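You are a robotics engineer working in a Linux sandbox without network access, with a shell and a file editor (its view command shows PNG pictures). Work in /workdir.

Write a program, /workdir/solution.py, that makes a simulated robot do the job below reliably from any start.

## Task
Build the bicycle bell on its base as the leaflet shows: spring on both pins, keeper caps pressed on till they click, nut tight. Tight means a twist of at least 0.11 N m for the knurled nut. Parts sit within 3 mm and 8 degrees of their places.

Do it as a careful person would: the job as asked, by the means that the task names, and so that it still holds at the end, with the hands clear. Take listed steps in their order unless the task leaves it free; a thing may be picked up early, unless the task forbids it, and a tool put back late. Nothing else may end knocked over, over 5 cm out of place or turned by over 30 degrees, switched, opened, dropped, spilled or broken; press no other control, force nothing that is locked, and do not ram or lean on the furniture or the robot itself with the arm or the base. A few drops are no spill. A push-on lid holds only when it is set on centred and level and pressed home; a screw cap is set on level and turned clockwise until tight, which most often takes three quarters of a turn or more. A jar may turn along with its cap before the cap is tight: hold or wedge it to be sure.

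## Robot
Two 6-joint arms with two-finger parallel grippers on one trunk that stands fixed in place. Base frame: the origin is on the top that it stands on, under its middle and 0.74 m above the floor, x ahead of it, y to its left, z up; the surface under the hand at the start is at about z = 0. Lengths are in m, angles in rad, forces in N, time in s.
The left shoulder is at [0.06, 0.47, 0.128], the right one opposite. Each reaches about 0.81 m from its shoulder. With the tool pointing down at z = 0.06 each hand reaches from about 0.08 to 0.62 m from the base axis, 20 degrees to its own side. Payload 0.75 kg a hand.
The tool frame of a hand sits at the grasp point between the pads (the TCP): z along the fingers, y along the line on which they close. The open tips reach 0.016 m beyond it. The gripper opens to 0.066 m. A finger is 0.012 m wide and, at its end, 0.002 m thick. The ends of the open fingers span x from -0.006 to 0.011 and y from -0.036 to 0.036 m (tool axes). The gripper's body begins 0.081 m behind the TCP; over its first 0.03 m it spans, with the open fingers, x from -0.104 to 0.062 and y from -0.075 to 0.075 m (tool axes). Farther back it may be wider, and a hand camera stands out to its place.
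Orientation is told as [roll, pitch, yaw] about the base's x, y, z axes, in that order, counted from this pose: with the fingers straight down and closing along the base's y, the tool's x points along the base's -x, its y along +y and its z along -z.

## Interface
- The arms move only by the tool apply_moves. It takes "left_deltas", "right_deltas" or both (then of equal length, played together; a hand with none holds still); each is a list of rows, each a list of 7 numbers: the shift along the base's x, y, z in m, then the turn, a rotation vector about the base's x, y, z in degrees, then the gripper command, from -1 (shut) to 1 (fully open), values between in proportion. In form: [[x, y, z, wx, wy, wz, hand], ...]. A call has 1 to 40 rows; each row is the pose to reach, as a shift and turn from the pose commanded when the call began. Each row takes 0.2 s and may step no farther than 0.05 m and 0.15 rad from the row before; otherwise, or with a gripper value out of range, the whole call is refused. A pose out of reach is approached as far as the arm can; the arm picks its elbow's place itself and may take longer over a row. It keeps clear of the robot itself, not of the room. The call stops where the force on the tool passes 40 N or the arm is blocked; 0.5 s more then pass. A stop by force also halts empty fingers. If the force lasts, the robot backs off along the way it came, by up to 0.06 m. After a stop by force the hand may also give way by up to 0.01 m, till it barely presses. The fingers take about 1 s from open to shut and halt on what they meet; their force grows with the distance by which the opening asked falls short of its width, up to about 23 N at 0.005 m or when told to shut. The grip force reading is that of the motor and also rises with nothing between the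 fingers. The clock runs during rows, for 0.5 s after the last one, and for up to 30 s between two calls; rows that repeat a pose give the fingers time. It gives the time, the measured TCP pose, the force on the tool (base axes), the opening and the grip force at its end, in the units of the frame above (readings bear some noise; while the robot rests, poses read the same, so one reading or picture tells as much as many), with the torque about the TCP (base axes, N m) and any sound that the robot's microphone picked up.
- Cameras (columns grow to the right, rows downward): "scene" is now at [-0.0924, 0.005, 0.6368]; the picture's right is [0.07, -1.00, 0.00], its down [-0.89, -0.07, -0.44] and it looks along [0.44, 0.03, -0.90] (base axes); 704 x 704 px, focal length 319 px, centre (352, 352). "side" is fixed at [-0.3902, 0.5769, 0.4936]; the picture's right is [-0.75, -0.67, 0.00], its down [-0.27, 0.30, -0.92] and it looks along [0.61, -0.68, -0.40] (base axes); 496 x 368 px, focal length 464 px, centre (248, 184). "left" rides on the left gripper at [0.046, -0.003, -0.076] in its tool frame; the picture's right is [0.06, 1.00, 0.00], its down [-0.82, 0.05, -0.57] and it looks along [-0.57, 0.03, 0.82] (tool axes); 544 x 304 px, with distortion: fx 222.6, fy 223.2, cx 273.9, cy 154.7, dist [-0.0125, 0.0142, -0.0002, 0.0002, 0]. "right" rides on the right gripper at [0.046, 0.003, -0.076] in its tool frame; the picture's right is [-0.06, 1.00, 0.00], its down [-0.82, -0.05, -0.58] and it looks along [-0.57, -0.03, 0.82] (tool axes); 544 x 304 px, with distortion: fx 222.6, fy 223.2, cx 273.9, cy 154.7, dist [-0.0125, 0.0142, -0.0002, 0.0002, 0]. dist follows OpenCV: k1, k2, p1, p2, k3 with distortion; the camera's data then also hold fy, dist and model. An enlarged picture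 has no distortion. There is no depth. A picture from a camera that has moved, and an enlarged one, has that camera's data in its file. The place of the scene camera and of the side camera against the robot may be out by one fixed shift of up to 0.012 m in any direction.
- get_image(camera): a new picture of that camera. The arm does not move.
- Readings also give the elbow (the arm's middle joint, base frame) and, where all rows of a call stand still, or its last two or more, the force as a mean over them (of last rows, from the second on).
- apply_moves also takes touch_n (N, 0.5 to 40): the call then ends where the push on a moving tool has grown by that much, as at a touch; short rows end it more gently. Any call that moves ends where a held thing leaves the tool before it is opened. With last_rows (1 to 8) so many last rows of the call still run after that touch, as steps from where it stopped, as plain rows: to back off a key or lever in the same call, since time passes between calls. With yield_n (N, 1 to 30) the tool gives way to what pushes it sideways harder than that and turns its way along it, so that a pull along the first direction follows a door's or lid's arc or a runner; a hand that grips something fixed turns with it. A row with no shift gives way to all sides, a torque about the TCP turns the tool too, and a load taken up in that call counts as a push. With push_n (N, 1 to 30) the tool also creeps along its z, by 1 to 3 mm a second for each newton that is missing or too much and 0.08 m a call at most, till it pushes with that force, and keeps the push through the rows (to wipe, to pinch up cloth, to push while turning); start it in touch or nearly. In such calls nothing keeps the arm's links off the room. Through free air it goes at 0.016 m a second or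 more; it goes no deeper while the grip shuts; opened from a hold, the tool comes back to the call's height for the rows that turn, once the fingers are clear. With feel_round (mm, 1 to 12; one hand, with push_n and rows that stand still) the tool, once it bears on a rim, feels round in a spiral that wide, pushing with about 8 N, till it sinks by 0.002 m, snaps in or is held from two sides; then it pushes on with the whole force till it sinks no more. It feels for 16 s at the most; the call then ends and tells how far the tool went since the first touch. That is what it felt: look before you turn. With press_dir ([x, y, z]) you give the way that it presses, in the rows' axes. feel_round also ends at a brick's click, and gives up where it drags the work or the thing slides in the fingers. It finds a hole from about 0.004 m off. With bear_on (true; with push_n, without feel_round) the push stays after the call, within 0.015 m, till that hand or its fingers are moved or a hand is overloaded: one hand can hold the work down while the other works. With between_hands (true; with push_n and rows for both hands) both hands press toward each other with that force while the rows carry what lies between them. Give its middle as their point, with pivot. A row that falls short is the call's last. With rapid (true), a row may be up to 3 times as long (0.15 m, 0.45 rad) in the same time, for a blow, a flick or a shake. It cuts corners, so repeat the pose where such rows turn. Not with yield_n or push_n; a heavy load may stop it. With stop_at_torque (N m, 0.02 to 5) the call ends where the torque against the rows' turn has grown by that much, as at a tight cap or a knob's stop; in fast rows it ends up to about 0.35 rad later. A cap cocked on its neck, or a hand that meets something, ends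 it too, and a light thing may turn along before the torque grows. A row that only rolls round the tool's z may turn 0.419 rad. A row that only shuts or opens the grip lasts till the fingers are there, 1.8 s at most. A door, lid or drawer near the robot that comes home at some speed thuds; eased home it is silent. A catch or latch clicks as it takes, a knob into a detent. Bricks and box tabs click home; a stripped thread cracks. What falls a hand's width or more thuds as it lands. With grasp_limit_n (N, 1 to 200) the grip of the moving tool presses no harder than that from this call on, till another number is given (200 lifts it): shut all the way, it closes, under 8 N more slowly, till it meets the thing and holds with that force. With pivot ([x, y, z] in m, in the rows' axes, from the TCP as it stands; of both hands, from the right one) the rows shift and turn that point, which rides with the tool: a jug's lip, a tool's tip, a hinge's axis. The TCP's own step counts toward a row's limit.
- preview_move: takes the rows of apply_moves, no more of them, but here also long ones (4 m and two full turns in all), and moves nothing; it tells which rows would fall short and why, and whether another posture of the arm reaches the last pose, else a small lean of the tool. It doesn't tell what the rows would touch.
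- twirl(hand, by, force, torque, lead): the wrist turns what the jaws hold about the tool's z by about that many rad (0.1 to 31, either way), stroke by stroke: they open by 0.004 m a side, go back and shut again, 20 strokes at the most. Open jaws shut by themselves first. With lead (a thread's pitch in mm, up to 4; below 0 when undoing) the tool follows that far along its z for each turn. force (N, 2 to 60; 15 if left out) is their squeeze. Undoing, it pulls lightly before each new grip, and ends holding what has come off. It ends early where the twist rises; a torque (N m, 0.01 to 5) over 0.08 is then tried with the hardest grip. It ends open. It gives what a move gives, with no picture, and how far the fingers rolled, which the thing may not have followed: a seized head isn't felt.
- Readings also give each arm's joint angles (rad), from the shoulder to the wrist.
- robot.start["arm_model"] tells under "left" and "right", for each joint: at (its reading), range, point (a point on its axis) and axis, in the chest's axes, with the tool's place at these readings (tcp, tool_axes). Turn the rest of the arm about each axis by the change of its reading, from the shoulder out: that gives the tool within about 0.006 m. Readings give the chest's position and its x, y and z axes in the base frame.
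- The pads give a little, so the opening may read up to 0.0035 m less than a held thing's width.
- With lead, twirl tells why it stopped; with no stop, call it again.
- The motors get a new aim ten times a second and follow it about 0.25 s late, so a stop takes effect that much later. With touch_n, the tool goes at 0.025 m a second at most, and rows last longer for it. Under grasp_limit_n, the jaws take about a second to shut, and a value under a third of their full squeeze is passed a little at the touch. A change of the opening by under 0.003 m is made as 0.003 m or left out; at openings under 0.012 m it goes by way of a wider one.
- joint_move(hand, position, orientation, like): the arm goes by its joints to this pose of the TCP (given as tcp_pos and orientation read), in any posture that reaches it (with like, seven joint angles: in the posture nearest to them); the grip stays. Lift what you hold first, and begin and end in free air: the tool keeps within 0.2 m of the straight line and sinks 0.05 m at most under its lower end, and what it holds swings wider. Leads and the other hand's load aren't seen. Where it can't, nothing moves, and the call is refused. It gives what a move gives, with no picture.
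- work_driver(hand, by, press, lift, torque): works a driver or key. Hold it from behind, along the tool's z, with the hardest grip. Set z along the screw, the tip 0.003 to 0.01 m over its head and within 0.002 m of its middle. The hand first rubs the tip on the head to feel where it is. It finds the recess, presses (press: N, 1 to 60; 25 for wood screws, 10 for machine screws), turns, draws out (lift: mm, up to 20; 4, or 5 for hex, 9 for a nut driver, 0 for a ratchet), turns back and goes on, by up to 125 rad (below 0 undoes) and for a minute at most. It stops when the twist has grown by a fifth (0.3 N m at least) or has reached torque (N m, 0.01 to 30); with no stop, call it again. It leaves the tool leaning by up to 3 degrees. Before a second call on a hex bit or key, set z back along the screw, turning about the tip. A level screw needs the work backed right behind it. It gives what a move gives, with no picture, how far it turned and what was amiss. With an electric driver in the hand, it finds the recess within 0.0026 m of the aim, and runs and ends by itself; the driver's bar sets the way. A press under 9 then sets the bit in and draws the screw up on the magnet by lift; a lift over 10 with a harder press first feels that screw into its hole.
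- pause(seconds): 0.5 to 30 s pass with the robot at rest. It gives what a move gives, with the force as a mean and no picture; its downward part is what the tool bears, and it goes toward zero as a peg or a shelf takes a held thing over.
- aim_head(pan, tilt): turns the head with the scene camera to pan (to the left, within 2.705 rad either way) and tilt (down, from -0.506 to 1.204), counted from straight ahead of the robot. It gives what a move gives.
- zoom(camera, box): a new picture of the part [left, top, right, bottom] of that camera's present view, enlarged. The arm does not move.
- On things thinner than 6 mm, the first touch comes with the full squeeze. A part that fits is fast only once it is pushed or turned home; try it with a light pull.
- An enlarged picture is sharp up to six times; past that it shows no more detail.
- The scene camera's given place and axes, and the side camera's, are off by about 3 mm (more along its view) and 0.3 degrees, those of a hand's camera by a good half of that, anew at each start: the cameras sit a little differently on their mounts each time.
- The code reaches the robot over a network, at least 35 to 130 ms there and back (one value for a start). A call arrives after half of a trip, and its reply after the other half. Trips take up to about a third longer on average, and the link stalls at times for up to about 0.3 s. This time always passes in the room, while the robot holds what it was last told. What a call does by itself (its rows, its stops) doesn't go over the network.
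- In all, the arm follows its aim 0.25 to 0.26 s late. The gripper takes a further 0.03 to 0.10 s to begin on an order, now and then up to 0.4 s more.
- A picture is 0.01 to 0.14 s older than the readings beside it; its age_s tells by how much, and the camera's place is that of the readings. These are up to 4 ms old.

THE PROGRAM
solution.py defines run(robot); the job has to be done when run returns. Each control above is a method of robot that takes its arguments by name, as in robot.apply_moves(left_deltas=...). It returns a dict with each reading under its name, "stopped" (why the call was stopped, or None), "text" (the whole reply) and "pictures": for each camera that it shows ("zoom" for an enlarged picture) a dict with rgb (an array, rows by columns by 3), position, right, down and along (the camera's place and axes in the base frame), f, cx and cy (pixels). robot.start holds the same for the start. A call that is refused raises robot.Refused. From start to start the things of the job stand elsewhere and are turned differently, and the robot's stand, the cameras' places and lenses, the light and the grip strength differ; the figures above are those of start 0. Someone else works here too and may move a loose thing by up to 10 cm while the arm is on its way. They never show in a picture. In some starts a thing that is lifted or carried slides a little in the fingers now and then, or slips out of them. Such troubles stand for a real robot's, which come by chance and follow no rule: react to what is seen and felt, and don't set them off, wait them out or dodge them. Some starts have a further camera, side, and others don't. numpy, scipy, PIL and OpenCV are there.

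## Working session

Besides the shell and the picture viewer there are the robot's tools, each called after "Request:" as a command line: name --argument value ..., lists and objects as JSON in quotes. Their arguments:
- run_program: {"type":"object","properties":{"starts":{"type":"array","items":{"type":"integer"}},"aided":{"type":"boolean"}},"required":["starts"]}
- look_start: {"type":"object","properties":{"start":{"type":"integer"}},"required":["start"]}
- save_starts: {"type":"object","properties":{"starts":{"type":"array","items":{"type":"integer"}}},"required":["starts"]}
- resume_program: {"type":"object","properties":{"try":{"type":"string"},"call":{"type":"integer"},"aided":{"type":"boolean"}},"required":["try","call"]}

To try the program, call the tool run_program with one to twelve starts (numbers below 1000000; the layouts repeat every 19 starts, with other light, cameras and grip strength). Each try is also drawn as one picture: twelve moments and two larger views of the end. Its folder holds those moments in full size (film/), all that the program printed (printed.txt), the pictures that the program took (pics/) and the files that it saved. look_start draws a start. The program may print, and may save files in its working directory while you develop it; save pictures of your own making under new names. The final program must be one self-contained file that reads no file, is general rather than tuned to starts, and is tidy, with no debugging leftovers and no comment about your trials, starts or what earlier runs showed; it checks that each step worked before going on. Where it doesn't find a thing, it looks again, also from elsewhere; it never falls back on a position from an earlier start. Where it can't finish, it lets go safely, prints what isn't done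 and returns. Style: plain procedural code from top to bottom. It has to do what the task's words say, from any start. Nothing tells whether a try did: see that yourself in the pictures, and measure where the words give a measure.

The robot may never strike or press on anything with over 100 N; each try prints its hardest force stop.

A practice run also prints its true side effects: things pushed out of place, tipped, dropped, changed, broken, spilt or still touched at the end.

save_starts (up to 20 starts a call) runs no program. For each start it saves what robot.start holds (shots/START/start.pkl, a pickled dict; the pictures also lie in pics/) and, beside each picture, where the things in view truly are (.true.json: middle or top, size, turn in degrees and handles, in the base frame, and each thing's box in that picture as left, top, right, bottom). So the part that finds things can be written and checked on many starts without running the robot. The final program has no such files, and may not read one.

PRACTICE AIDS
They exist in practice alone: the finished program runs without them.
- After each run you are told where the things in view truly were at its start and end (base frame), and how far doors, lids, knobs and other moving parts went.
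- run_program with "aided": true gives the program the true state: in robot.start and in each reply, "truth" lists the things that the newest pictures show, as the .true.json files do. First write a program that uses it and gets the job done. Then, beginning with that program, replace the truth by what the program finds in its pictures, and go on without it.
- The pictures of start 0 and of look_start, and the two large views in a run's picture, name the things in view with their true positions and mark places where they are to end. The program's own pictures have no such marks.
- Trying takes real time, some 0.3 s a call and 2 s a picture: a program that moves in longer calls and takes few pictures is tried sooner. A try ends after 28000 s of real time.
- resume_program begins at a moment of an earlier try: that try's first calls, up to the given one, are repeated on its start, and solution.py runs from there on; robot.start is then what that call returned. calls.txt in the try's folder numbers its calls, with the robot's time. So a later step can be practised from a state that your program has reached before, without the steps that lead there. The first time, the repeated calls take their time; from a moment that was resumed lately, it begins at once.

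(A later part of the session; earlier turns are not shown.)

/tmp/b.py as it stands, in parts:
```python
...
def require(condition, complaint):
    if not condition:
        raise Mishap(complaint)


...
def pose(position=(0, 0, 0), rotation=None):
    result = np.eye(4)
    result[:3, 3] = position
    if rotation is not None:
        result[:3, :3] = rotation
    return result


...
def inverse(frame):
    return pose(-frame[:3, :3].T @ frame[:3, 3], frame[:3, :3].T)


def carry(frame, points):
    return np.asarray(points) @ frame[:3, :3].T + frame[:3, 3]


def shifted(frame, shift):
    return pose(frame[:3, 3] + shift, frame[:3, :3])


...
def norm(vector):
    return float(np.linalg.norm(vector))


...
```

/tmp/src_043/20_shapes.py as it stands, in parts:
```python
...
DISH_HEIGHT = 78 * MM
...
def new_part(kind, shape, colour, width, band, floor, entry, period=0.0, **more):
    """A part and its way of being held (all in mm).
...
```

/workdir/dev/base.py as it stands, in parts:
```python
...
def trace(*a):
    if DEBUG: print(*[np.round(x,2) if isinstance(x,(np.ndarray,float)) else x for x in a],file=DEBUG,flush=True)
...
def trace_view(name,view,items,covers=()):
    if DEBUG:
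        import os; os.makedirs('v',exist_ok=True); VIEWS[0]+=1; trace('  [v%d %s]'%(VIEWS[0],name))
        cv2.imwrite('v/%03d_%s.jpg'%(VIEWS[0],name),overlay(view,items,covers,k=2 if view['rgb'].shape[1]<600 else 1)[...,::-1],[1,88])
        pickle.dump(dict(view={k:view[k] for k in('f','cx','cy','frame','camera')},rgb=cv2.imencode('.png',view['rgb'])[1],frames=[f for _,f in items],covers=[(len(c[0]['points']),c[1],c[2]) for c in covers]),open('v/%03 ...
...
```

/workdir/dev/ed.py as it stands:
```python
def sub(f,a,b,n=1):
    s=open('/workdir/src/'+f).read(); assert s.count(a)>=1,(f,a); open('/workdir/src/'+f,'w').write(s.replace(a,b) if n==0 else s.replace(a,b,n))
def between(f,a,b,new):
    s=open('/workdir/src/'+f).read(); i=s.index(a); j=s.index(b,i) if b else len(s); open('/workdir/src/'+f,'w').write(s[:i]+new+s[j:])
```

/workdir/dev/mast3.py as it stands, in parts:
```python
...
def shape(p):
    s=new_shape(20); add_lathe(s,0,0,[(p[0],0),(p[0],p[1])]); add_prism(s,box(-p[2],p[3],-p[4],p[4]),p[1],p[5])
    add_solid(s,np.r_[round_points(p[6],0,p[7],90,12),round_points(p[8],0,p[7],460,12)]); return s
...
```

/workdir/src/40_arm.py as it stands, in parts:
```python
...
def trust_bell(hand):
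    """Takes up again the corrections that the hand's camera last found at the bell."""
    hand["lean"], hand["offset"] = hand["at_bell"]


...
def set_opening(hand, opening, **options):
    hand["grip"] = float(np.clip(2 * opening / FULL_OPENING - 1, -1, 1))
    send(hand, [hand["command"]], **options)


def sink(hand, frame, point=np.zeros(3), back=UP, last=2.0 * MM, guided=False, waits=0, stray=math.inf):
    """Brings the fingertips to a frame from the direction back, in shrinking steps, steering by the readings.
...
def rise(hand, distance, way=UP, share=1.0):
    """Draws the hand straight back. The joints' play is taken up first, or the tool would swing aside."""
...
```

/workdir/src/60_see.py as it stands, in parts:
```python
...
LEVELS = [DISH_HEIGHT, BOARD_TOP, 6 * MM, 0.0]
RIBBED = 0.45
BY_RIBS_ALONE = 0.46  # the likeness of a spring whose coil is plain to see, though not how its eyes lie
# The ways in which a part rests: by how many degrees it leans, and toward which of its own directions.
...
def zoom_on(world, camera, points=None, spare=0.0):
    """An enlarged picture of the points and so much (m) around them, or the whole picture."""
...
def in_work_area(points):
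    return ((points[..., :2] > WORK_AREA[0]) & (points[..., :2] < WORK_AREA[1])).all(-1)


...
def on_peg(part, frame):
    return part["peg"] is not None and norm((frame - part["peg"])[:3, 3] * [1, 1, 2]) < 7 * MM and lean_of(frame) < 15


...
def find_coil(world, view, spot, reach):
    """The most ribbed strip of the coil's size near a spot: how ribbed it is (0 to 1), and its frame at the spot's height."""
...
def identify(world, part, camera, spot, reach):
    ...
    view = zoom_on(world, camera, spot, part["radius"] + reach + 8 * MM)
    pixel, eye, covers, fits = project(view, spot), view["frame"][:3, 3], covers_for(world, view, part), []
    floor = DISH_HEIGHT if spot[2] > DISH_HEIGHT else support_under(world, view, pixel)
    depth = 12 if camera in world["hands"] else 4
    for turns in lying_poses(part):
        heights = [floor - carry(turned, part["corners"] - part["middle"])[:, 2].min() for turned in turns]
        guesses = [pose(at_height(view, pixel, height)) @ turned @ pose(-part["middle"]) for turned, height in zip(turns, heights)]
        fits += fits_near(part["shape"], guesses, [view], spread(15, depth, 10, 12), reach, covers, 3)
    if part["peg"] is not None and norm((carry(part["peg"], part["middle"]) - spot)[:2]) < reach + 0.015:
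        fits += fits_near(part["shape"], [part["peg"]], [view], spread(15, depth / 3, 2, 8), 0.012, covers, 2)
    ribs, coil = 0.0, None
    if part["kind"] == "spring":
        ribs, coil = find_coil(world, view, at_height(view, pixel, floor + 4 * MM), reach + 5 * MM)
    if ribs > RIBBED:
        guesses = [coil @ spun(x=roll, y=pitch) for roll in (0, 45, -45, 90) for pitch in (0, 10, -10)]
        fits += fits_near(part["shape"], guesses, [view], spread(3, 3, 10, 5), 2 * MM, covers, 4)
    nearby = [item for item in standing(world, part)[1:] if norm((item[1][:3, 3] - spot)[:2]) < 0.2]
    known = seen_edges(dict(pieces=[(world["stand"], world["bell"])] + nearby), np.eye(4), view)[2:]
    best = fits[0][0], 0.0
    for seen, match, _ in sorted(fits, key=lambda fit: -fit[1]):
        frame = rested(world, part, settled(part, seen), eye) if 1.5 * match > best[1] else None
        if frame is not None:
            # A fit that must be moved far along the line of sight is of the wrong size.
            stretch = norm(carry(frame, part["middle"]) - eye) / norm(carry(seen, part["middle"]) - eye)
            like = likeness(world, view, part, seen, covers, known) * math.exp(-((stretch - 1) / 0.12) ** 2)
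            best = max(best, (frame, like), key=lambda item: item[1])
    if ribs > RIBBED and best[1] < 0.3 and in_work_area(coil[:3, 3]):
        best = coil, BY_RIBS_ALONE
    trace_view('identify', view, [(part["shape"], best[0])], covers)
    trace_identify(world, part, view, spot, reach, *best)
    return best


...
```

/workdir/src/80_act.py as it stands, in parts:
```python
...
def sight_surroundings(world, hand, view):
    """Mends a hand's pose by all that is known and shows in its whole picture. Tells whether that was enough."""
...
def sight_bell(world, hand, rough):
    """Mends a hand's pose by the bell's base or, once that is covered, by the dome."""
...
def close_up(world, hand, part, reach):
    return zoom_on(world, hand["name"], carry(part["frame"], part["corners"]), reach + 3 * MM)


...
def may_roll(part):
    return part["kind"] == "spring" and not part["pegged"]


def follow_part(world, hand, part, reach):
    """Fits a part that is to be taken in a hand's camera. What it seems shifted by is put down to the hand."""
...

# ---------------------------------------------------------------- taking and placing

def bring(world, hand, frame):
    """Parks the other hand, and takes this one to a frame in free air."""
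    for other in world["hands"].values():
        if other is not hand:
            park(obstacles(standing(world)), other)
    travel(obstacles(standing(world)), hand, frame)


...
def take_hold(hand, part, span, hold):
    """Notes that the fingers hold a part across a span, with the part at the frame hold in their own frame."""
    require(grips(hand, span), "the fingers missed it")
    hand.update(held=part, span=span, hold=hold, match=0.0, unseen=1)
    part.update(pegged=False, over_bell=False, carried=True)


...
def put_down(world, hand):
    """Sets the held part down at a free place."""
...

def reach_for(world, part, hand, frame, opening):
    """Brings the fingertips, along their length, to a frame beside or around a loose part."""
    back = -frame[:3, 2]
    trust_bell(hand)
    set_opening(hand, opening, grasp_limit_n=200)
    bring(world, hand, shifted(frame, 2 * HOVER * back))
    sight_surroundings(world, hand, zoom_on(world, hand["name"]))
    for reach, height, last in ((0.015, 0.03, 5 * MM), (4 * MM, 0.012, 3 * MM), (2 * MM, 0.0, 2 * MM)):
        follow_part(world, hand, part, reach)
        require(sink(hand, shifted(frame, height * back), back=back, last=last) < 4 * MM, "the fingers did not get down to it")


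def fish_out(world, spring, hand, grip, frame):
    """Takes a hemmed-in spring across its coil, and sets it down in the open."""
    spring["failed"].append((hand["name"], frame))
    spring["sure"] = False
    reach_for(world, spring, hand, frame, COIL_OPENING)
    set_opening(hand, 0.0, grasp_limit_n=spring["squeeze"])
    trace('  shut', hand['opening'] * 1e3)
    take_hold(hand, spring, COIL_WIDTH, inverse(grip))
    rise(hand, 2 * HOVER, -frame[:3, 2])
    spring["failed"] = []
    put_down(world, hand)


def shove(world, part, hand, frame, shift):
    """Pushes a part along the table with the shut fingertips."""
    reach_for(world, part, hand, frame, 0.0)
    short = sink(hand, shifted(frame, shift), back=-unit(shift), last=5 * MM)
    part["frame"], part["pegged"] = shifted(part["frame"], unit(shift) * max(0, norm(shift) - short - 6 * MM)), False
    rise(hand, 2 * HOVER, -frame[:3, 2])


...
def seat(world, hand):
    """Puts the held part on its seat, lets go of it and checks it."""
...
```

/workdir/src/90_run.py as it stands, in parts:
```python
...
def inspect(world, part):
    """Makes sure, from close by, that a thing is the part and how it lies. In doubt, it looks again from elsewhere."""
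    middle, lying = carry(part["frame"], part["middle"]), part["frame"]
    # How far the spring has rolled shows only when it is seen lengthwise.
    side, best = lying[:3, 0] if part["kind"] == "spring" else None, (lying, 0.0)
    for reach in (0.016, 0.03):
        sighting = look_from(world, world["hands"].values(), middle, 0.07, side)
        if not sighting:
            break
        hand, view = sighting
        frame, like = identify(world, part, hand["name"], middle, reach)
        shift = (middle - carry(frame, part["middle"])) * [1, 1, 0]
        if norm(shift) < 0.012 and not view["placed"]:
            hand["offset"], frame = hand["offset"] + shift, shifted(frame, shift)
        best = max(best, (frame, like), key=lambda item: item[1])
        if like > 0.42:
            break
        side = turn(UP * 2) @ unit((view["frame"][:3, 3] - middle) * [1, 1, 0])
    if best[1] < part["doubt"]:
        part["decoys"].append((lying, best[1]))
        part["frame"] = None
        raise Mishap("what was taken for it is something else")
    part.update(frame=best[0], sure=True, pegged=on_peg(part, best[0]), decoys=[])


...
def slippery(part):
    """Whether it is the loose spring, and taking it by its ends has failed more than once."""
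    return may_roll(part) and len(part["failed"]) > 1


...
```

View /tmp/m.png

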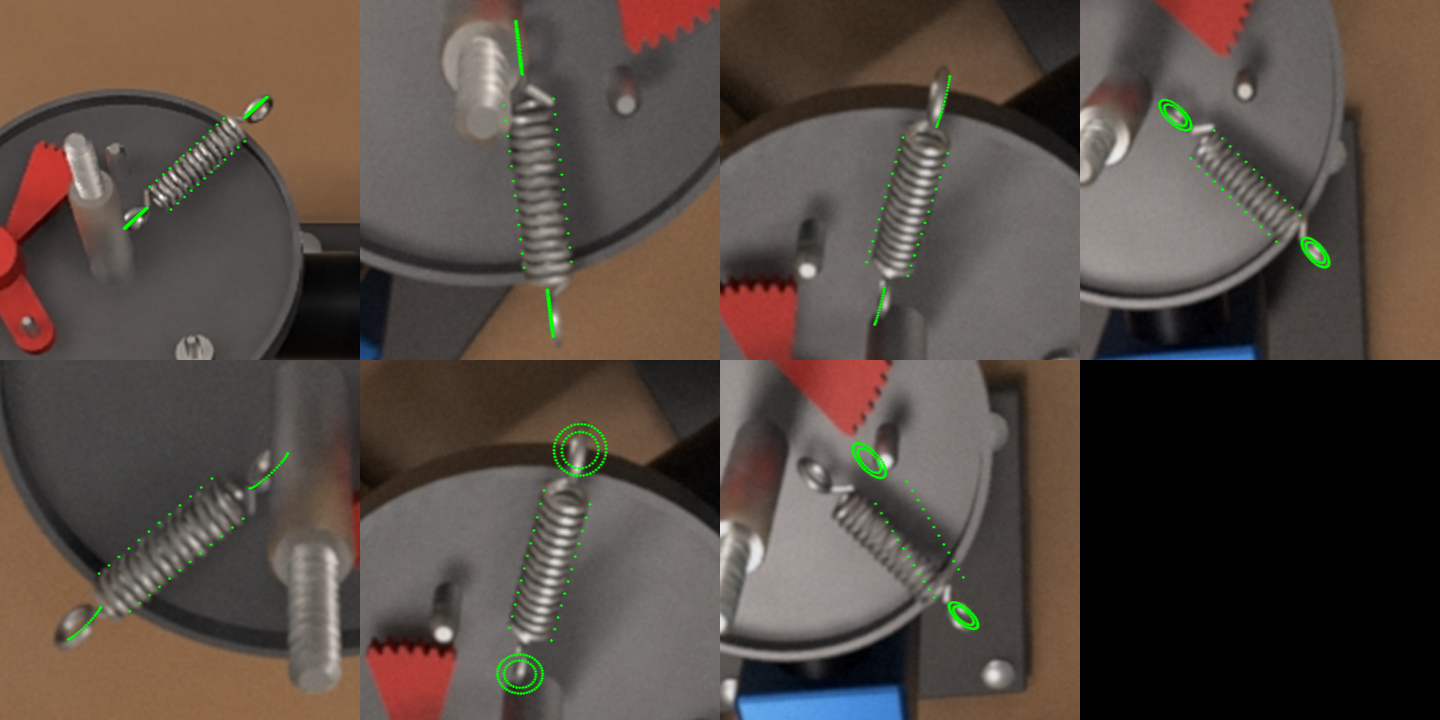

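```bash
cd /workdir; cat > /tmp/e1.py <<'EOF'
exec(open('/workdir/dev/ed.py').read())
sub('60_see.py','''RIBBED = 0.45
BY_RIBS_ALONE = 0.46 ''','''BY_RIBS_ALONE = 0.41 ''')
sub('60_see.py','''    if part["peg"] is not None and norm((carry(part["peg"], part["middle"]) - spot)[:2]) < reach + 0.015:
''','''    by_peg = part["peg"] is not None and norm((carry(part["peg"], part["middle"]) - spot)[:2]) < reach + 0.015
    if by_peg:
''')
sub('60_see.py','''    if ribs > RIBBED:
''','''    if ribs > 0.3:
''')
sub('60_see.py','''    if ribs > RIBBED and best[1] < 0.3 and in_work_area(coil[:3, 3]):
        best = coil, BY_RIBS_ALONE
''','''    if ribs > 0.45 and best[1] > 0.3:
        best = best[0], best[1] + 0.2
    elif ribs > 0.45 and in_work_area(coil[:3, 3]) and not (by_peg and on_peg(part, best[0])):
        best = coil, BY_RIBS_ALONE
''')
sub('90_run.py','''sure=True, pegged=on_peg(part, best[0]), decoys=[])''','''sure=True, rough=best[1] == BY_RIBS_ALONE, pegged=on_peg(part, best[0]), decoys=[])''')
sub('90_run.py','''    """Whether it is the loose spring, and taking it by its ends has failed more than once."""
    return may_roll(part) and len(part["failed"]) > 1''','''    """Whether it is the loose spring, and its eyes were not made out or taking it by them has failed more than once."""
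    return may_roll(part) and (part["rough"] or len(part["failed"]) > 1)''')
sub('80_act.py','''# ---------------------------------------------------------------- taking and placing
''','''def follow_coil(world, hand, spring, reach):
    """Does the same for the spring by its ribs alone."""
    view = close_up(world, hand, spring, reach)
    ribs, coil = find_coil(world, view, spring["frame"][:3, 3], reach + 2 * MM)
    trace_view('coil', view, [(spring["shape"], coil)] if ribs else [])
    trace('  coil', ribs, ribs and (coil - spring["frame"])[:3, 3] * 1e3)
    if ribs > 0.3:
        hand["offset"] = hand["offset"] + (spring["frame"] - coil)[:3, 3]
    return ribs > 0.3


# ---------------------------------------------------------------- taking and placing
''')
between('80_act.py','def reach_for(','def shove(','''def reach_for(world, part, hand, frame, opening):
    """Brings the fingertips, along their length, to a frame beside or around a loose part."""
    back = -frame[:3, 2]
    trust_bell(hand)
    set_opening(hand, opening, grasp_limit_n=200)
    bring(world, hand, shifted(frame, 2 * HOVER * back))
    sight_surroundings(world, hand, zoom_on(world, hand["name"]))
    for reach, height, last in ((0.015, 0.03, 5 * MM), (4 * MM, 0.012, 3 * MM), (2 * MM, 0.0, 2 * MM)):
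        if frame[2, 3] > DISH_HEIGHT - 0.01 and height:
            sight_bell(world, hand, reach > 0.01)
        if part["kind"] != "spring" or not follow_coil(world, hand, part, reach):
            follow_part(world, hand, part, reach)
        require(sink(hand, shifted(frame, height * back), back=back, last=last) < 4.5 * MM, "the fingers did not get down to it")


def fish_out(world, spring, hand, grip, frame):
    """Takes a hemmed-in spring across its coil, and sets it down in the open."""
    spring["failed"].append((hand["name"], frame))
    spring["sure"] = False
    reach_for(world, spring, hand, frame @ pose([0, 0, 1.5 * MM]), COIL_OPENING)
    set_opening(hand, 0.0, grasp_limit_n=spring["squeeze"])
    trace('  shut', hand['opening'] * 1e3)
    take_hold(hand, spring, COIL_WIDTH, inverse(grip))
    rise(hand, 2 * HOVER, -frame[:3, 2])
    spring["failed"] = []
    put_down(world, hand)


''')
EOF
python /tmp/e1.py; grep -n "def new_part" -A22 src/20_shapes.py; grep -n "def restore" -A25 dev/base.py; grep -n "def dev_run" -A30 dev/base.py; cat src/40_arm.py | sed -n 120,266p
```

```text
220:def new_part(kind, shape, colour, width, band, floor, entry, period=0.0, **more):
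221-    """A part and its way of being held (all in mm).
222-
223-    The fingers close on the width around the height band, with their tips at floor, or by one of shallows higher.
224-    Its bore meets the pin at the height entry above its seat. It looks the same after a turn by period,
225-    which is 0 if it is round. Its seat lies on its host, or else in the dish; rest tells of its peg on a board.
226-    It is let go at the height drop above its seat, or up to slack higher."""
227-    corners = np.concatenate([solid["corners"] for solid in shape["solids"]])
228-    middle = (corners.min(0) + corners.max(0)) / 2
229-    return {"kind": kind, "name": kind, "shape": shape, "colour": colour, "width": width * MM, "band": band * MM,
230-            "floor": floor * MM, "entry": entry * MM, "period": period, "corners": corners, "middle": middle,
231-            "radius": np.linalg.norm(corners - middle, axis=1).max(),
232-            "host": None, "rest": None, "peg": None, "pegged": "rest" in more, "drop": 0.4 * MM, "slack": 2.5 * MM, "squeeze": 200, "shallows": (0,), "least_tilt": -180, "swing": 0, "yaws": np.arange(0, max(1, period), 15),
233-            "frame": None, "carried": False, "over_bell": False, "sure": False, "built": False, "fast": False, "decoys": [], "doubt": 0.33, "failed": [], **more}
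234-
235-
236-def parts_in_order():
237-    """The parts in the order of the leaflet."""
238-    lever = new_part("lever", lever_shape(), "red", 12, 6.3, 3.4, 9.2, 360, seat=(*LEVER_PIN, 0), rest=(0, -40, 45, 23),
239-                     slack=4 * MM, swing=30)
240-    spring = new_part("spring", spring_shape(), "grey", 39.5, 0, -2.9, 5.4, 180, host=lever, rest=(0, 50, 45, 25),
241-                      drop=2.7 * MM, squeeze=7, shallows=(0, 0.8, 1.5), yaws=[90], least_tilt=-30)
242-    gear = new_part("gear", gear_shape(), "grey", 25.5, 6.3, 3.6, 9.2, 360, seat=(*GEAR_PIN, 0), rest=(0, -55, -50, 23),
40:def restore(robot,run,n):
41-    w,extra=pickle.load(open(glob.glob('/workdir/runs/%s*/ck_%d.pkl'%(run,n))[0],'rb')); w['robot']=Count(robot,n); w.setdefault('troubled',False); w['fixed'][0]=(robot_shape(w['hands'].values()),np.eye(4))
42-    for h in w['hands'].values(): h['robot']=w['robot']; h.setdefault('retreat',None); h.setdefault('met',True); h['at_bell']=h['at_bell'] if isinstance(h['at_bell'],tuple) else (h['lean'],h['at_bell'])
43-    for p,f in zip(w['parts'],parts_in_order()):
44-        for k in ('period','yaws','shape','drop','slack','band','floor','entry','width','squeeze','shallows','least_tilt','swing'): p[k]=f[k]
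45-        p['colour']=f['colour']; p.setdefault('pegged',bool(p['rest'])); p['rest']=f['rest']; F=[F for sh,F in w['fixed'] if f['rest'] and sh is w['boards'][f['rest'][0]]]; p.setdefault('peg',F[0]@pose(np.array(f['rest'][1:])*MM) if F else None)
46-        p.setdefault('failed',[]); p.setdefault('carried',True); p.setdefault('over_bell',False); p.setdefault('doubt',.33); p.setdefault('fast',p['built'] and p['kind']=='cap')
47-    return w
48-T0=time.time()
49-DEG=np.array([1e3,1e3,1e3,57.3,57.3,57.3])
50-def trace_truth(w,part):
51-    if DEBUG and 'truth' in w['robot'].start:
52-        T=w['robot'].get_image(camera='scene').get('truth') or []; T+=w['robot'].get_image(camera=[h for h in w['hands'].values() if not h['parked']][0]['name']).get('truth') or []
53-        T={(t['name'],tuple(t['centre'])):t for t in T if np.hypot(*(np.array(t['centre'][:2])-w['bell'][:2,3]))<.06}
54-        trace('  TRUTH bell yaw %.1f'%yaw_of(w['bell']),'; '.join('%s %s z%s y%.0f t%.0f'%(t['name'].split()[-1],t['centre'][:2],t['foot_top_z'],t['yaw'],t['tilt']) for t in T.values()))
55-def trace_checkpoint(w,label):
56-    if DEBUG and not any(p['name']==label and p['built'] and (p['fast'] or p['kind'] not in('cap','nut')) for p in w['parts']): checkpoint(w,label)
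57-_run=run
58-def dev_run(robot,resume=None,first=None):
59-    global DEBUG,new_world,prepare,make_way
60-    DEBUG=open('dbg.txt','w')
61-    if resume:
62-        w=restore(robot,*resume); new_world=lambda r:w; make_way=(lambda *a:True) if w['parts'][0]['built'] else make_way; prepare=lambda w:(first and first(w),True)[1]; _run(w['robot'])
63-    else: _run(Count(robot))
64-    print('time %.0f'%(time.time()-T0))
65-def trace_route(blocks,hand,route):
58:def dev_run(robot,resume=None,first=None):
59-    global DEBUG,new_world,prepare,make_way
60-    DEBUG=open('dbg.txt','w')
61-    if resume:
62-        w=restore(robot,*resume); new_world=lambda r:w; make_way=(lambda *a:True) if w['parts'][0]['built'] else make_way; prepare=lambda w:(first and first(w),True)[1]; _run(w['robot'])
63-    else: _run(Count(robot))
64-    print('time %.0f'%(time.time()-T0))
65-def trace_route(blocks,hand,route):
66-    if DEBUG:
67-        R=[min(travel_room(blocks,hand,a) for a in np.linspace(p,q,int(length_of(p,q)/.04)+2)) for p,q in zip(route,route[1:])]
68-        trace('  travel',hand['name'],len(route),np.round(np.array(R)*1e3),np.round(np.array([travel_room(blocks,hand,route[0]),travel_room(blocks,hand,route[-1])])*1e3))
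69-def trace_identify(world,part,view,spot,reach,frame,like):
70-    if not DEBUG: return
71-    T=[t for t in TRUTH.values() if t['name'].split()[-1]==part['kind']]; c=carry(frame,part['middle'])
72-    t=min(T,key=lambda t:norm(np.array(t['centre'][:2])-c[:2]),default=None)
73-    trace('  identify',part['name'],view['camera'],np.round(c*1e3),round(lean_of(frame)),like,*(['| true',np.round(np.array(t['centre'])*1e3),t['tilt']] if t else []))
74-    hand=world['hands'].get(view['camera'])
75-    pickle.dump(dict(n=VIEWS[0],part=part['name'],spot=spot,reach=reach,truth=T,like=like,frame=frame,bell=world['bell'],fixed=[(len(s['solids']),len(s['points']),F) for s,F in world['fixed']],
76-        parts=[{k:p[k] for k in('frame','built','rest','pegged')} for p in world['parts']],table=world['lenses'][view['camera']]['table'],finger=hand and (hand['opening'],grip_frame(hand))),open('v/id_%03d.pkl'%VIEWS[0],'wb'))
77-TRUTH={}
78-CHAOS=dict(p=0,arm=None,left=0,rng=None,world=None,done={})
79-def _count_getattr(s,n):
80-    def f(**k):
81-        s.n+=1; C=CHAOS; w=C['world']; drop=False
82-        if n=='apply_moves' and C['p'] and w:
83-            key=[q for q in k if q.endswith('_deltas')][0]; h=w['hands'][key[:-7]]
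84-            if h['held'] is None: C['arm']=None
85-            elif C['arm'] is None and len(k[key])>8:
86-                C['arm']=h['held']['name']; C['left']=-1
87-                if C['rng'].random()<C['p'] and not C['done'].get(C['arm']) and C['arm'] in C['kinds']: C['left']=0 if C['rng'].random()<C.get('early',.6) else int(C['rng'].integers(1,16))
88-            if C['arm'] and C['left']>=0:
    """Plays rows that are given as steps from the commanded pose. Tells whether they were in reach."""
    rows = np.c_[steps[:, :3], np.degrees(steps[:, 3:]), np.full(len(steps), hand["grip"])]
    reply = hand["robot"].apply_moves(**{hand["name"] + "_deltas": rows.tolist()}, **options)
    hand["command"], hand["parked"] = nudged(hand["command"], steps[-1]), False
    take_readings(hand, reply)
    if reply["stopped"]:
        hand["lead"] = np.zeros(6)
    elif "out of reach" not in reply["text"]:
        return True
    hand["command"], hand["play"] = nudged(hand["read"], hand["lead"]), np.zeros(3)
    require(not reply["stopped"] or "torque grew" in reply["stopped"], reply["stopped"])
    return False


def send(hand, commands, **options):
    """Plays commanded tool poses, with as many rows between them as the step limits need."""
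    poses, last = [], hand["command"]
    for command in commands:
        step = gap(last, command)
        count = max(1, math.ceil(norm(step[:3]) / 0.045), math.ceil(norm(step[3:]) / 0.14))
        poses += [nudged(last, step * (index + 1) / count) for index in range(count)]
        last = command
    while poses:
        steps = np.array([gap(hand["command"], item) for item in poses[:40]])
        count = len(steps) if np.linalg.norm(steps[:, 3:], axis=1).max() < 2.8 else 19
        reached, poses = play(hand, steps[:count], **options), poses[count:]
        if not reached:
            return bool(poses) and send(hand, poses, **options)
    return True


def roll(hand, angle, **options):
    """Rolls the wrist alone, clockwise as seen from the arm. Tells whether it went all the way."""
    angles = np.linspace(0, angle, math.ceil(abs(angle) / 0.39) + 1)[1:, None] if angle else np.zeros((1, 1))
    return play(hand, angles * np.r_[0, 0, 0, hand["command"][:3, 2]], **options)


def by_joints(hand, command, angles):
    """In free air, goes to a tool pose in the posture nearest to the angles. The command is then known exactly."""
    orientation = Rotation.from_matrix(command[:3, :3] @ DOWN).as_euler("xyz")
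    take_readings(hand, hand["robot"].joint_move(hand=hand["name"], position=command[:3, 3].tolist(),
                                                 orientation=orientation.tolist(), like=np.insert(angles, 2, 0).tolist()))
    stopped = hand["reply"]["stopped"]
    hand["command"], hand["parked"] = hand["read"] if stopped else command, False
    require(not stopped, stopped)


def set_opening(hand, opening, **options):
    hand["grip"] = float(np.clip(2 * opening / FULL_OPENING - 1, -1, 1))
    send(hand, [hand["command"]], **options)


def sink(hand, frame, point=np.zeros(3), back=UP, last=2.0 * MM, guided=False, waits=0, stray=math.inf):
    """Brings the fingertips to a frame from the direction back, in shrinking steps, steering by the readings.

    Near the end it waits up to so many steps to get in line; where a pin guides the hand, it hardly steers.
    Gives how far short a point of the grip frame ends, or infinity if it gets farther than stray off its line."""
    goal = carry(frame, point)
    radius = (goal - hand["shoulder"]) * [1, 1, 0]
    across = unit(np.cross(UP, radius))
    # A stretched arm sinks by more than it is told for as long as its shoulder sticks.
    swing = arm_angles(hand, shifted(hand["read"], MM * UP))[1] - arm_angles(hand, hand["read"])[1]
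    excess = float(np.clip(1 + norm(radius) * swing / MM, 1, 3))
    level, step, behind, aside, free_force = None, 0.0, 0.0, 0.0, 0.0
    for _ in range(30):
        here = grip_frame(hand)
        miss, askew = goal - carry(here, point), gap(here, frame)[3:]
        height = -miss @ back
        miss = miss + height * back
        stuck = level is not None and step > 0 and level - height < 0.25 * step
        behind = 0.0 if level is None else max(0.0, behind + 0.8 * step - (level - height))
        force = back @ hand["reply"][hand["name"] + "_ft_force"]
        free_force = free_force if stuck else max(force, 4.0)
        if norm(miss) > stray:
            return math.inf
        if height < 0.4 * last:
            break
        if stuck and (behind > (7 * MM if guided else max(0.018, 0.048 * norm(radius))) or force > free_force + 12):
            send(hand, [shifted(hand["command"], behind * back)])
            return height
        step = (height if height < 1.4 * last else max(last, min(0.35 * height, 6 * MM if guided else 1))) / excess
        if waits and height < 4.5 * MM and norm(miss) > 0.7 * MM:
            step, waits, stuck = 0.0, waits - 1, False
        if 0.5 * MM < abs(aside) < 2 * MM and not guided:
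            left_over = miss @ across / aside
            hand["waist_play"] *= 0.85 if left_over < -0.6 else 1.08 if left_over > 0.8 and hand["waist_play"] < 0.003 else 1
        aside = miss @ across
        gain = 0.0 if guided else 1.0 if level is None and height > 0.016 else 0.7 if height > 8 * MM else 0.5
        askew = askew * gain * (height > 8 * MM and norm(askew) > 0.006)
        play = across * hand["waist_play"] * norm(radius) * np.clip(aside / (0.8 * MM), -1, 1) * (not guided)
        # While the elbow sticks, steering along the arm would only pile up.
        steer = gain * (0.3 * miss + 0.7 * aside * across if stuck else miss)
        if guided and norm(miss) > MM:
            steer = 0.5 * (miss - MM * unit(miss))
        shift = steer - step * back + play - hand["play"] - np.cross(askew, here[:3, :3] @ (hand["tips"] + point))
        hand["play"], level = play, height
        if not send(hand, [nudged(hand["command"], np.r_[shift, askew])] * (2 if norm(shift) > 4 * MM else 1)):
            break
        hand["lead"] = np.clip(gap(hand["read"], shifted(hand["command"], -play)), -0.06, 0.06)
        trace('   sink %.1f' % (step * 1e3), np.array([unit(radius), across, UP]) @ (goal - carry(grip_frame(hand), point)) * 1e3, np.degrees(gap(grip_frame(hand), frame)[3:]), 'F%.0f' % (back @ hand['reply'][hand['name'] + '_ft_force']))
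    return (carry(grip_frame(hand), point) - goal) @ back


def rise(hand, distance, way=UP, share=1.0):
    """Draws the hand straight back. The joints' play is taken up first, or the tool would swing aside."""
    start, angles = grip_frame(hand), angles_now(hand, hand["read"])
    senses = np.clip((angles_now(hand, shifted(hand["read"], MM * way)) - angles) / (0.3 * MM), -1, 1)
    play = gap(hand["read"], arm_pose(hand, angles + 2 * JOINT_PLAY * senses)[0])
    step, refusals = share * play + np.r_[2 * MM * way, 0, 0, 0], 0
    for _ in range(14):
        refusals += not send(hand, [nudged(hand["command"], step)] * 2)
        moved = grip_frame(hand)[:3, 3] - start[:3, 3]
        done = moved @ way
        trace('   rise', moved * 1e3, np.degrees(gap(start, grip_frame(hand))[3:]), hand['reply'][hand['name'] + '_ft_force'])
        if done > distance - 2 * MM or refusals > 3:
            break
        step = np.r_[min(distance - done, max(3 * MM, 0.8 * done)) * way - 0.7 * (moved - done * way), 0, 0, 0]
    hand["lead"], hand["play"] = np.clip(gap(hand["read"], hand["command"]), -0.06, 0.06), np.zeros(3)


def retreat(hand):
    """Goes straight back to where the hand's last journey ended."""
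    if hand["retreat"] is not None and norm(hand["retreat"] - hand["read"][:3, 3]) > 8 * MM:
        way = hand["retreat"] - hand["read"][:3, 3]
        hand["retreat"] = None
        rise(hand, norm(way), unit(way))


def vertical_force(hand):
    return hand["reply"][hand["name"] + "_ft_force"][2]


def press(hand, force):
    """Presses down ever harder, till there is a click or the force is reached, and eases off again.

    Each joint is told to turn by as much as it yields under the load, so that the push stays upright."""
    start, place, angles = hand["command"], grip_frame(hand)[:3, 3], arm_angles(hand, hand["read"])
    heights = [carry(arm_pose(hand, angles + step)[0], hand["tips"])[2] for step in 1e-3 * np.eye(7, 6)]
    yields = (heights[6] - np.array(heights[:6])) / 1e-3 / JOINT_STIFFNESS
    aside = np.zeros(3)
    for load in np.arange(3, 50, 2.5):
        aside += 0.5 * (place - grip_frame(hand)[:3, 3]) * [1, 1, 0]
        command = shifted(arm_pose(hand, arm_angles(hand, start) + load * yields)[0], aside)
        if hand["clicked"] or vertical_force(hand) > force or norm(aside) > 0.02 or not send(hand, [command] * 2):
            break
        trace('   press', load, gap(start, hand['command'])[:3] * 1e3, (grip_frame(hand)[:3, 3] - place) * 1e3, hand['reply'][hand['name'] + '_ft_force'])
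    send(hand, [nudged(hand["command"], gap(hand["command"], start) * share) for share in (0.3, 0.6, 1, 1)])
```

```bash
cd /workdir; cat > /tmp/e1.py <<'EOF'
exec(open('/workdir/dev/ed.py').read())
between('20_shapes.py','def new_part(','def parts_in_order','''def new_part(kind, shape, colour, width, band, floor, entry, period=0.0, **more):
    """A part and its way of being held (lengths in mm, angles in degrees).

    The fingers close on the width around the height band, with their tips at floor, or by one of shallows higher,
    from one of yaws and tilted by least_tilt or more. Its bore meets the pin at the height entry above its seat.
    It looks the same after a turn by period, which is 0 if it is round. Its seat lies on its host, or else in the dish;
    rest tells of its peg on a board. It is let go at the height drop above its seat, or up to slack higher,
    and may be knocked round there by as much as swing."""
    corners = np.concatenate([solid["corners"] for solid in shape["solids"]])
    middle = (corners.min(0) + corners.max(0)) / 2
    form = dict(kind=kind, name=kind, shape=shape, colour=colour, period=period, corners=corners, middle=middle,
                radius=np.linalg.norm(corners - middle, axis=1).max(), host=None, rest=None, peg=None)
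    handling = dict(width=width * MM, band=band * MM, floor=floor * MM, entry=entry * MM, drop=0.4 * MM, slack=2.5 * MM,
                    squeeze=200, shallows=(0,), least_tilt=-180, swing=0, yaws=np.arange(0, max(1, period), 15))
    state = dict(frame=None, pegged="rest" in more, sure=False, rough=False, carried=False, over_bell=False,
                 built=False, fast=False, decoys=[], doubt=0.33, failed=[])
    return {**form, **handling, **state, **more}


''')
EOF
python /tmp/e1.py; sed -i "s/p.setdefault('failed',\[\]);/p.setdefault('failed',[]); p.setdefault('rough',False);/" dev/base.py; for r in 100 104 108 110; do echo "--- $r"; grep -B9 "left the tool" runs/043_start$r/dbg.txt | grep -v "   sink" | cut -c1-170; done
```

```text
--- 100
  shut 10.4 -0.06 [ 0.22  0.9  -0.27]
  [v16 lever]
  part lever 0.51 [ 0.2   0.06  0.   -0.16 -0.39 -0.16]
   rise [ 0.41 -0.57  3.39] [ 0.11 -0.03 -0.  ] [-0.3, 0.2, -5.7]
  REPLY stopped in row 2 (left hand): the held thing left the tool; the commanded pose is now the measured one stopped in row 2 (left hand): the held thing left the tool;
MISHAP lever stopped in row 2 (left hand): the held thing left the tool; the commanded pose is now the measured one
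--
  shut 14.3 -0.89 [-0.5   0.35 -1.86]
  [v232 nut]
  part nut 0.48 [ 0.21  1.25 -0.78 -0.41  0.6   0.49]
   rise [ 1.17 -3.18  4.19] [-0.25 -0.22 -0.11] [-0.1, 2.2, -2.9]
   rise [ 1.07 -3.31  4.68] [-0.36 -0.2  -0.11] [2.0, -8.9, -2.8]
   rise [ 0.76 -1.84  8.87] [-0.47 -0.17 -0.1 ] [1.4, -9.3, -2.0]
   rise [ 0.27  0.23 16.29] [-0.24 -0.23  0.  ] [0.3, -8.3, -2.9]
   rise [-0.14  3.49 26.22] [ 0.3  -0.2  -0.02] [0.1, -0.8, -4.9]
  REPLY stopped in row 2 (left hand): the held thing left the tool; the commanded pose is now the measured one stopped in row 2 (left hand): the held thing left the tool;
MISHAP nut stopped in row 2 (left hand): the held thing left the tool; the commanded pose is now the measured one
--- 104
   rise [3.92 3.98 8.83] [ 0.57 -0.69 -0.02] [-3.1, -5.0, -2.5]
  shut 23.1 -2.0 [ 0.03  0.13 -1.9 ]
  [v202 dome]
  part dome 0.57 [-0.04  0.2  -0.22  0.21 -0.05  0.96]
   rise [ 1.36  2.87 14.27] [ 1.17 -0.8  -0.17] [-0.3, 0.1, -4.7]
   rise [ 0.92  1.94 25.66] [ 1.09 -0.68 -0.05] [-0.2, 0.4, -6.0]
  REPLY stopped in row 2 (right hand): the held thing left the tool; the commanded pose is now the measured one stopped in row 2 (right hand): the held thing left the too
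MISHAP dome stopped in row 2 (right hand): the held thing left the tool; the commanded pose is now the measured one
--
  part nut 0.35 [ 1.01 -0.81 -1.98 -0.59 -0.47  0.08]
  [v276 nut]
  part nut 0.41 [ 1.09 -1.44 -2.92 -1.68 -0.75  0.74]
  [v277 fixed]
  fixed 0.59 [ 0.1  -0.09 -0.04 -0.02 -0.   -0.  ] [-0.33 -1.02  3.35] [ 3.43 -0.61 -0.45]
  [v278 fixed]
  fixed 0.76 [-0.05  0.05 -0.13  0.    0.    0.  ] [-0.43 -0.95  3.38] [ 3.44 -0.62 -0.45]
  straddle [-0.8  -0.88  6.44  0.8  -0.35  0.  ]
  REPLY stopped in row 14 (right hand): the torque grew by the amount asked; the commanded pose is now the measured one stopped in row 14 (right hand): the torque grew by
  REPLY stopped in row 1 (right hand): the held thing left the tool; the commanded pose is now the measured one stopped in row 1 (right hand): the held thing left the too
MISHAP nut stopped in row 1 (right hand): the held thing left the tool; the commanded pose is now the measured one
--
  REPLY stopped in row 2 (right hand): the torque grew by the amount asked; the commanded pose is now the measured one stopped in row 2 (right hand): the torque grew by t
   twist -0.16
   twist -0.1
   twist -0.03
   twist -0.09
   twist -0.08
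   twist -0.04
   twist -0.05
  REPLY stopped in row 1 (right hand): the held thing left the tool; the commanded pose is now the measured one stopped in row 1 (right hand): the held thing left the too
MISHAP nut stopped in row 1 (right hand): the held thing left the tool; the commanded pose is now the measured one
--
  part nut 0.42 [ 0.06 -0.42 -1.54  0.06  0.45 -0.03]
  [v292 nut]
  part nut 0.44 [ 0.2  -0.39 -1.8   0.3  -0.77 -0.6 ]
  [v293 fixed]
  fixed 0.6 [-0.17  0.03  0.11 -0.   -0.    0.  ] [-0.44 -0.89  3.36] [ 3.41 -0.66 -0.45]
  [v294 fixed]
  fixed 0.79 [ 0.17  0.11 -0.28  0.    0.    0.  ] [-0.28 -0.92  3.25] [ 3.41 -0.67 -0.45]
  straddle [ 1.12 -0.13  5.12 -0.19  0.07  0.  ]
  REPLY stopped in row 2 (right hand): the torque grew by the amount asked; the commanded pose is now the measured one stopped in row 2 (right hand): the torque grew by t
  REPLY stopped in row 1 (right hand): the held thing left the tool; the commanded pose is now the measured one stopped in row 1 (right hand): the held thing left the too
MISHAP nut stopped in row 1 (right hand): the held thing left the tool; the commanded pose is now the measured one
--- 108
  fixed 0.65 [ 0.16  0.24 -0.49 -0.   -0.   -0.  ] [-4.89  8.1   0.52] [-5.71  0.62  3.32]
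  [v268 fixed]
  fixed 0.68 [ 0.03 -0.02  0.11 -0.   -0.    0.  ] [-5.05  7.86  1.01] [-5.71  0.63  3.32]
  REPLY stopped in row 14 (left hand): the torque grew by the amount asked; the commanded pose is now the measured one stopped in row 14 (left hand): the torque grew by t
  REPLY stopped in row 1 (left hand): the held thing left the tool; the commanded pose is now the measured one stopped in row 1 (left hand): the held thing left the tool;
MISHAP nut stopped in row 1 (left hand): the held thing left the tool; the commanded pose is now the measured one
--- 110
  shut 23.1 -0.09 [-0.29 -0.04 -0.57]
  [v253 dome]
  part dome 0.72 [-0.02 -0.21  0.47  0.07 -0.06  0.37]
   rise [0.72 0.51 2.18] [ 0.06 -0.1  -0.  ] [-0.5, 0.1, -5.4]
   rise [0.62 0.31 5.18] [ 0.06 -0.1  -0.  ] [-0.9, -0.7, -6.0]
   rise [0.72 0.32 9.58] [ 0.1  -0.08  0.03] [-0.7, -1.0, -6.0]
   rise [ 0.64  0.5  17.37] [ 0.08 -0.15  0.11] [-0.5, -0.8, -4.8]
  REPLY stopped in row 1 (right hand): the held thing left the tool; the commanded pose is now the measured one stopped in row 1 (right hand): the held thing left the too
MISHAP dome stopped in row 1 (right hand): the held thing left the tool; the commanded pose is now the measured one
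```

```bash
cd /workdir; for r in 104 108; do echo "--- $r"; grep -n "twist\|REPLY\|MISHAP\|straddle\|####\|TRUTH" runs/043_start$r/dbg.txt | tail -48 | cut -c1-150; cat runs/043_start$r/printed.txt | tail -8; ls runs/043_start$r; done
```

```text
--- 104
1425:   twist 0.02
1426:   twist 0.01
1427:   twist -0.03
1428:   twist 0.03
1429:   twist -0.02
1430:   twist 0.02
1431:   twist 0.01
1432:   twist -0.0
1441:  straddle [ 1.12 -0.13  5.12 -0.19  0.07  0.  ]
1442:  REPLY stopped in row 2 (right hand): the torque grew by the amount asked; the commanded pose is now the measured one stopped in row 2 (right ha
1443:  REPLY stopped in row 1 (right hand): the held thing left the tool; the commanded pose is now the measured one stopped in row 1 (right hand): th
1444:MISHAP nut stopped in row 1 (right hand): the held thing left the tool; the commanded pose is now the measured one
1450:#### checkpoint 1135 nut t=1009
1456:  straddle [ 1.6   1.13 37.16 -1.3   0.66 -0.  ]
1470:  REPLY stopped in row 2 (right hand): the torque grew by the amount asked; the commanded pose is now the measured one stopped in row 2 (right ha
1471:   twist -0.12
1472:   twist -0.12
1473:   twist -0.1
1474:   twist -0.08
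1475:   twist -0.05
1476:   twist -0.04
1477:   twist 0.02
1478:   twist 0.04
1487:  straddle [ 0.9  -0.18  5.18  0.01 -0.35  0.  ]
1488:  REPLY stopped in row 2 (right hand): the torque grew by the amount asked; the commanded pose is now the measured one stopped in row 2 (right ha
1489:   twist 0.08
1490:   twist -0.1
1491:   twist -0.11
1492:   twist -0.11
1493:   twist -0.04
1494:   twist -0.07
1495:   twist -0.03
1496:   twist -0.19
1505:  straddle [ 2.61  0.46  5.76  0.06 -0.41  0.  ]
1506:  REPLY stopped in row 2 (right hand): the torque grew by the amount asked; the commanded pose is now the measured one stopped in row 2 (right ha
1507:   twist 0.01
1508:   twist 0.01
1509:   twist 0.03
1510:   twist -0.01
1511:   twist -0.01
1512:   twist -0.01
1513:   twist -0.01
1514:   twist -0.0
1523:  straddle [ 3.02 -0.18  4.97  0.05 -0.39 -0.  ]
1544:  REPLY stopped in row 2 (right hand): the torque grew by the amount asked; the commanded pose is now the measured one stopped in row 2 (right ha
1545:   twist 0.17
1546:   twist 0.21
1560:  TRUTH bell yaw -90.6 lever [0.261, -0.03] z[0.078, 0.095] y-88 t0; spring [0.251, -0.061] z[0.078, 0.085] y86 t0; gear [0.29, -0.06] z[0.078, 0
Trouble with the dome: stopped in row 2 (right hand): the held thing left the tool; the commanded pose is now the measured one
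Trouble with the nut: stopped in row 1 (right hand): the held thing left the tool; the commanded pose is now the measured one
Trouble with the nut: stopped in row 1 (right hand): the held thing left the tool; the commanded pose is now the measured one
Trouble with the nut: stopped in row 1 (right hand): the held thing left the tool; the commanded pose is now the measured one
The bell is built.
time 1074
calls.txt
ck_1050.pkl
ck_1080.pkl
ck_1135.pkl
ck_116.pkl
ck_196.pkl
ck_287.pkl
ck_36.pkl
ck_366.pkl
ck_433.pkl
ck_500.pkl
ck_582.pkl
ck_604.pkl
ck_685.pkl
ck_751.pkl
ck_805.pkl
ck_913.pkl
dbg.txt
film
film.png
pics
printed.txt
solution.py
v
--- 108
533:  TRUTH bell yaw -90.1 lever [0.211, 0.07] z[0.078, 0.095] y-90 t0; spring [0.201, 0.039] z[0.078, 0.085] y-94 t0; gear [0.24, 0.04] z[0.078, 0.08
534:#### checkpoint 402 second ring t=385
637:  TRUTH bell yaw -90.1 lever [0.211, 0.07] z[0.078, 0.095] y-90 t0; spring [0.201, 0.039] z[0.078, 0.085] y-94 t0; gear [0.24, 0.04] z[0.078, 0.08
638:#### checkpoint 481 first cap t=453
730:  TRUTH bell yaw -90.1 lever [0.211, 0.07] z[0.078, 0.095] y-90 t0; spring [0.201, 0.039] z[0.078, 0.085] y-94 t0; gear [0.24, 0.04] z[0.078, 0.08
747:#### checkpoint 560 press t=513
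759:  REPLY None heard: snap
777:  TRUTH bell yaw -90.1 lever [0.211, 0.07] z[0.078, 0.095] y-90 t0; spring [0.201, 0.039] z[0.078, 0.085] y-94 t0; gear [0.24, 0.04] z[0.078, 0.08
778:#### checkpoint 585 second cap t=531
882:  TRUTH bell yaw -90.1 lever [0.211, 0.07] z[0.078, 0.095] y-90 t0; spring [0.201, 0.039] z[0.078, 0.085] y-94 t0; gear [0.24, 0.04] z[0.078, 0.08
897:#### checkpoint 674 press t=609
907:  REPLY None heard: snap
926:  TRUTH bell yaw -90.1 lever [0.211, 0.07] z[0.078, 0.095] y-90 t0; spring [0.201, 0.039] z[0.078, 0.085] y-94 t0; gear [0.24, 0.04] z[0.078, 0.08
937:  TRUTH bell yaw -90.1 lever [0.211, 0.07] z[0.078, 0.095] y-90 t0; spring [0.201, 0.039] z[0.078, 0.085] y-94 t0; gear [0.24, 0.04] z[0.078, 0.08
938:#### checkpoint 705 dome t=638
965:MISHAP dome it was not at its place
966:#### checkpoint 726 dome t=668
977:MISHAP dome what was taken for it is something else
978:#### checkpoint 734 dome t=678
1087:  TRUTH bell yaw -90.1 lever [0.211, 0.07] z[0.078, 0.095] y-90 t0; spring [0.201, 0.039] z[0.078, 0.085] y-94 t0; gear [0.24, 0.04] z[0.078, 0.0
1088:#### checkpoint 830 nut t=785
1195:  TRUTH bell yaw -90.1 lever [0.211, 0.07] z[0.078, 0.095] y-90 t0; spring [0.201, 0.039] z[0.078, 0.085] y-94 t0; gear [0.24, 0.04] z[0.078, 0.0
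1202:  straddle [ 3.92 -1.96 47.32  0.69  0.23 -0.  ]
1225:  straddle [-0.02  1.56  5.14  0.09 -0.04 -0.  ]
1234:  straddle [ 0.09  1.3   5.66 -0.14 -0.14 -0.  ]
1243:  straddle [ 0.46  1.61  5.61 -0.17 -0.14 -0.  ]
1252:  straddle [ 0.1   1.47  6.35 -0.2  -0.14 -0.  ]
1261:  straddle [ 0.72  1.55  6.84 -0.33 -0.3   0.  ]
1270:  straddle [ 0.43  2.13  7.25 -0.2  -0.24 -0.  ]
1289:  REPLY stopped in row 14 (left hand): the torque grew by the amount asked; the commanded pose is now the measured one stopped in row 14 (left ha
1290:  REPLY stopped in row 1 (left hand): the held thing left the tool; the commanded pose is now the measured one stopped in row 1 (left hand): the 
1291:MISHAP nut stopped in row 1 (left hand): the held thing left the tool; the commanded pose is now the measured one
1297:#### checkpoint 995 nut t=933
1303:  straddle [ 0.41 -6.12 42.63  0.79  0.35  0.  ]
1315:  REPLY stopped in row 2 (left hand): the torque grew by the amount asked; the commanded pose is now the measured one stopped in row 2 (left hand
1316:   twist -0.01
1317:   twist -0.04
1318:   twist 0.05
1319:   twist 0.07
1320:   twist 0.09
1321:   twist 0.09
1322:   twist 0.11
1323:   twist 0.14
1332:  straddle [ 1.17  0.63  5.37  0.05 -0.01  0.  ]
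1333:  REPLY stopped in row 3 (left hand): the torque grew by the amount asked; the commanded pose is now the measured one stopped in row 3 (left hand
1334:   twist 0.14
1335:   twist 0.2
1349:  TRUTH bell yaw -90.1 lever [0.211, 0.07] z[0.078, 0.095] y-90 t0; spring [0.201, 0.039] z[0.078, 0.085] y-94 t0; gear [0.24, 0.04] z[0.078, 0.0
Trouble with the dome: it was not at its place
Trouble with the dome: what was taken for it is something else
Trouble with the nut: stopped in row 1 (left hand): the held thing left the tool; the commanded pose is now the measured one
The bell is built.
time 968
calls.txt
ck_103.pkl
ck_173.pkl
ck_241.pkl
ck_324.pkl
ck_36.pkl
ck_402.pkl
ck_481.pkl
ck_560.pkl
ck_585.pkl
ck_674.pkl
ck_705.pkl
ck_726.pkl
ck_734.pkl
ck_830.pkl
ck_995.pkl
dbg.txt
film
film.png
pics
printed.txt
solution.py
v
```

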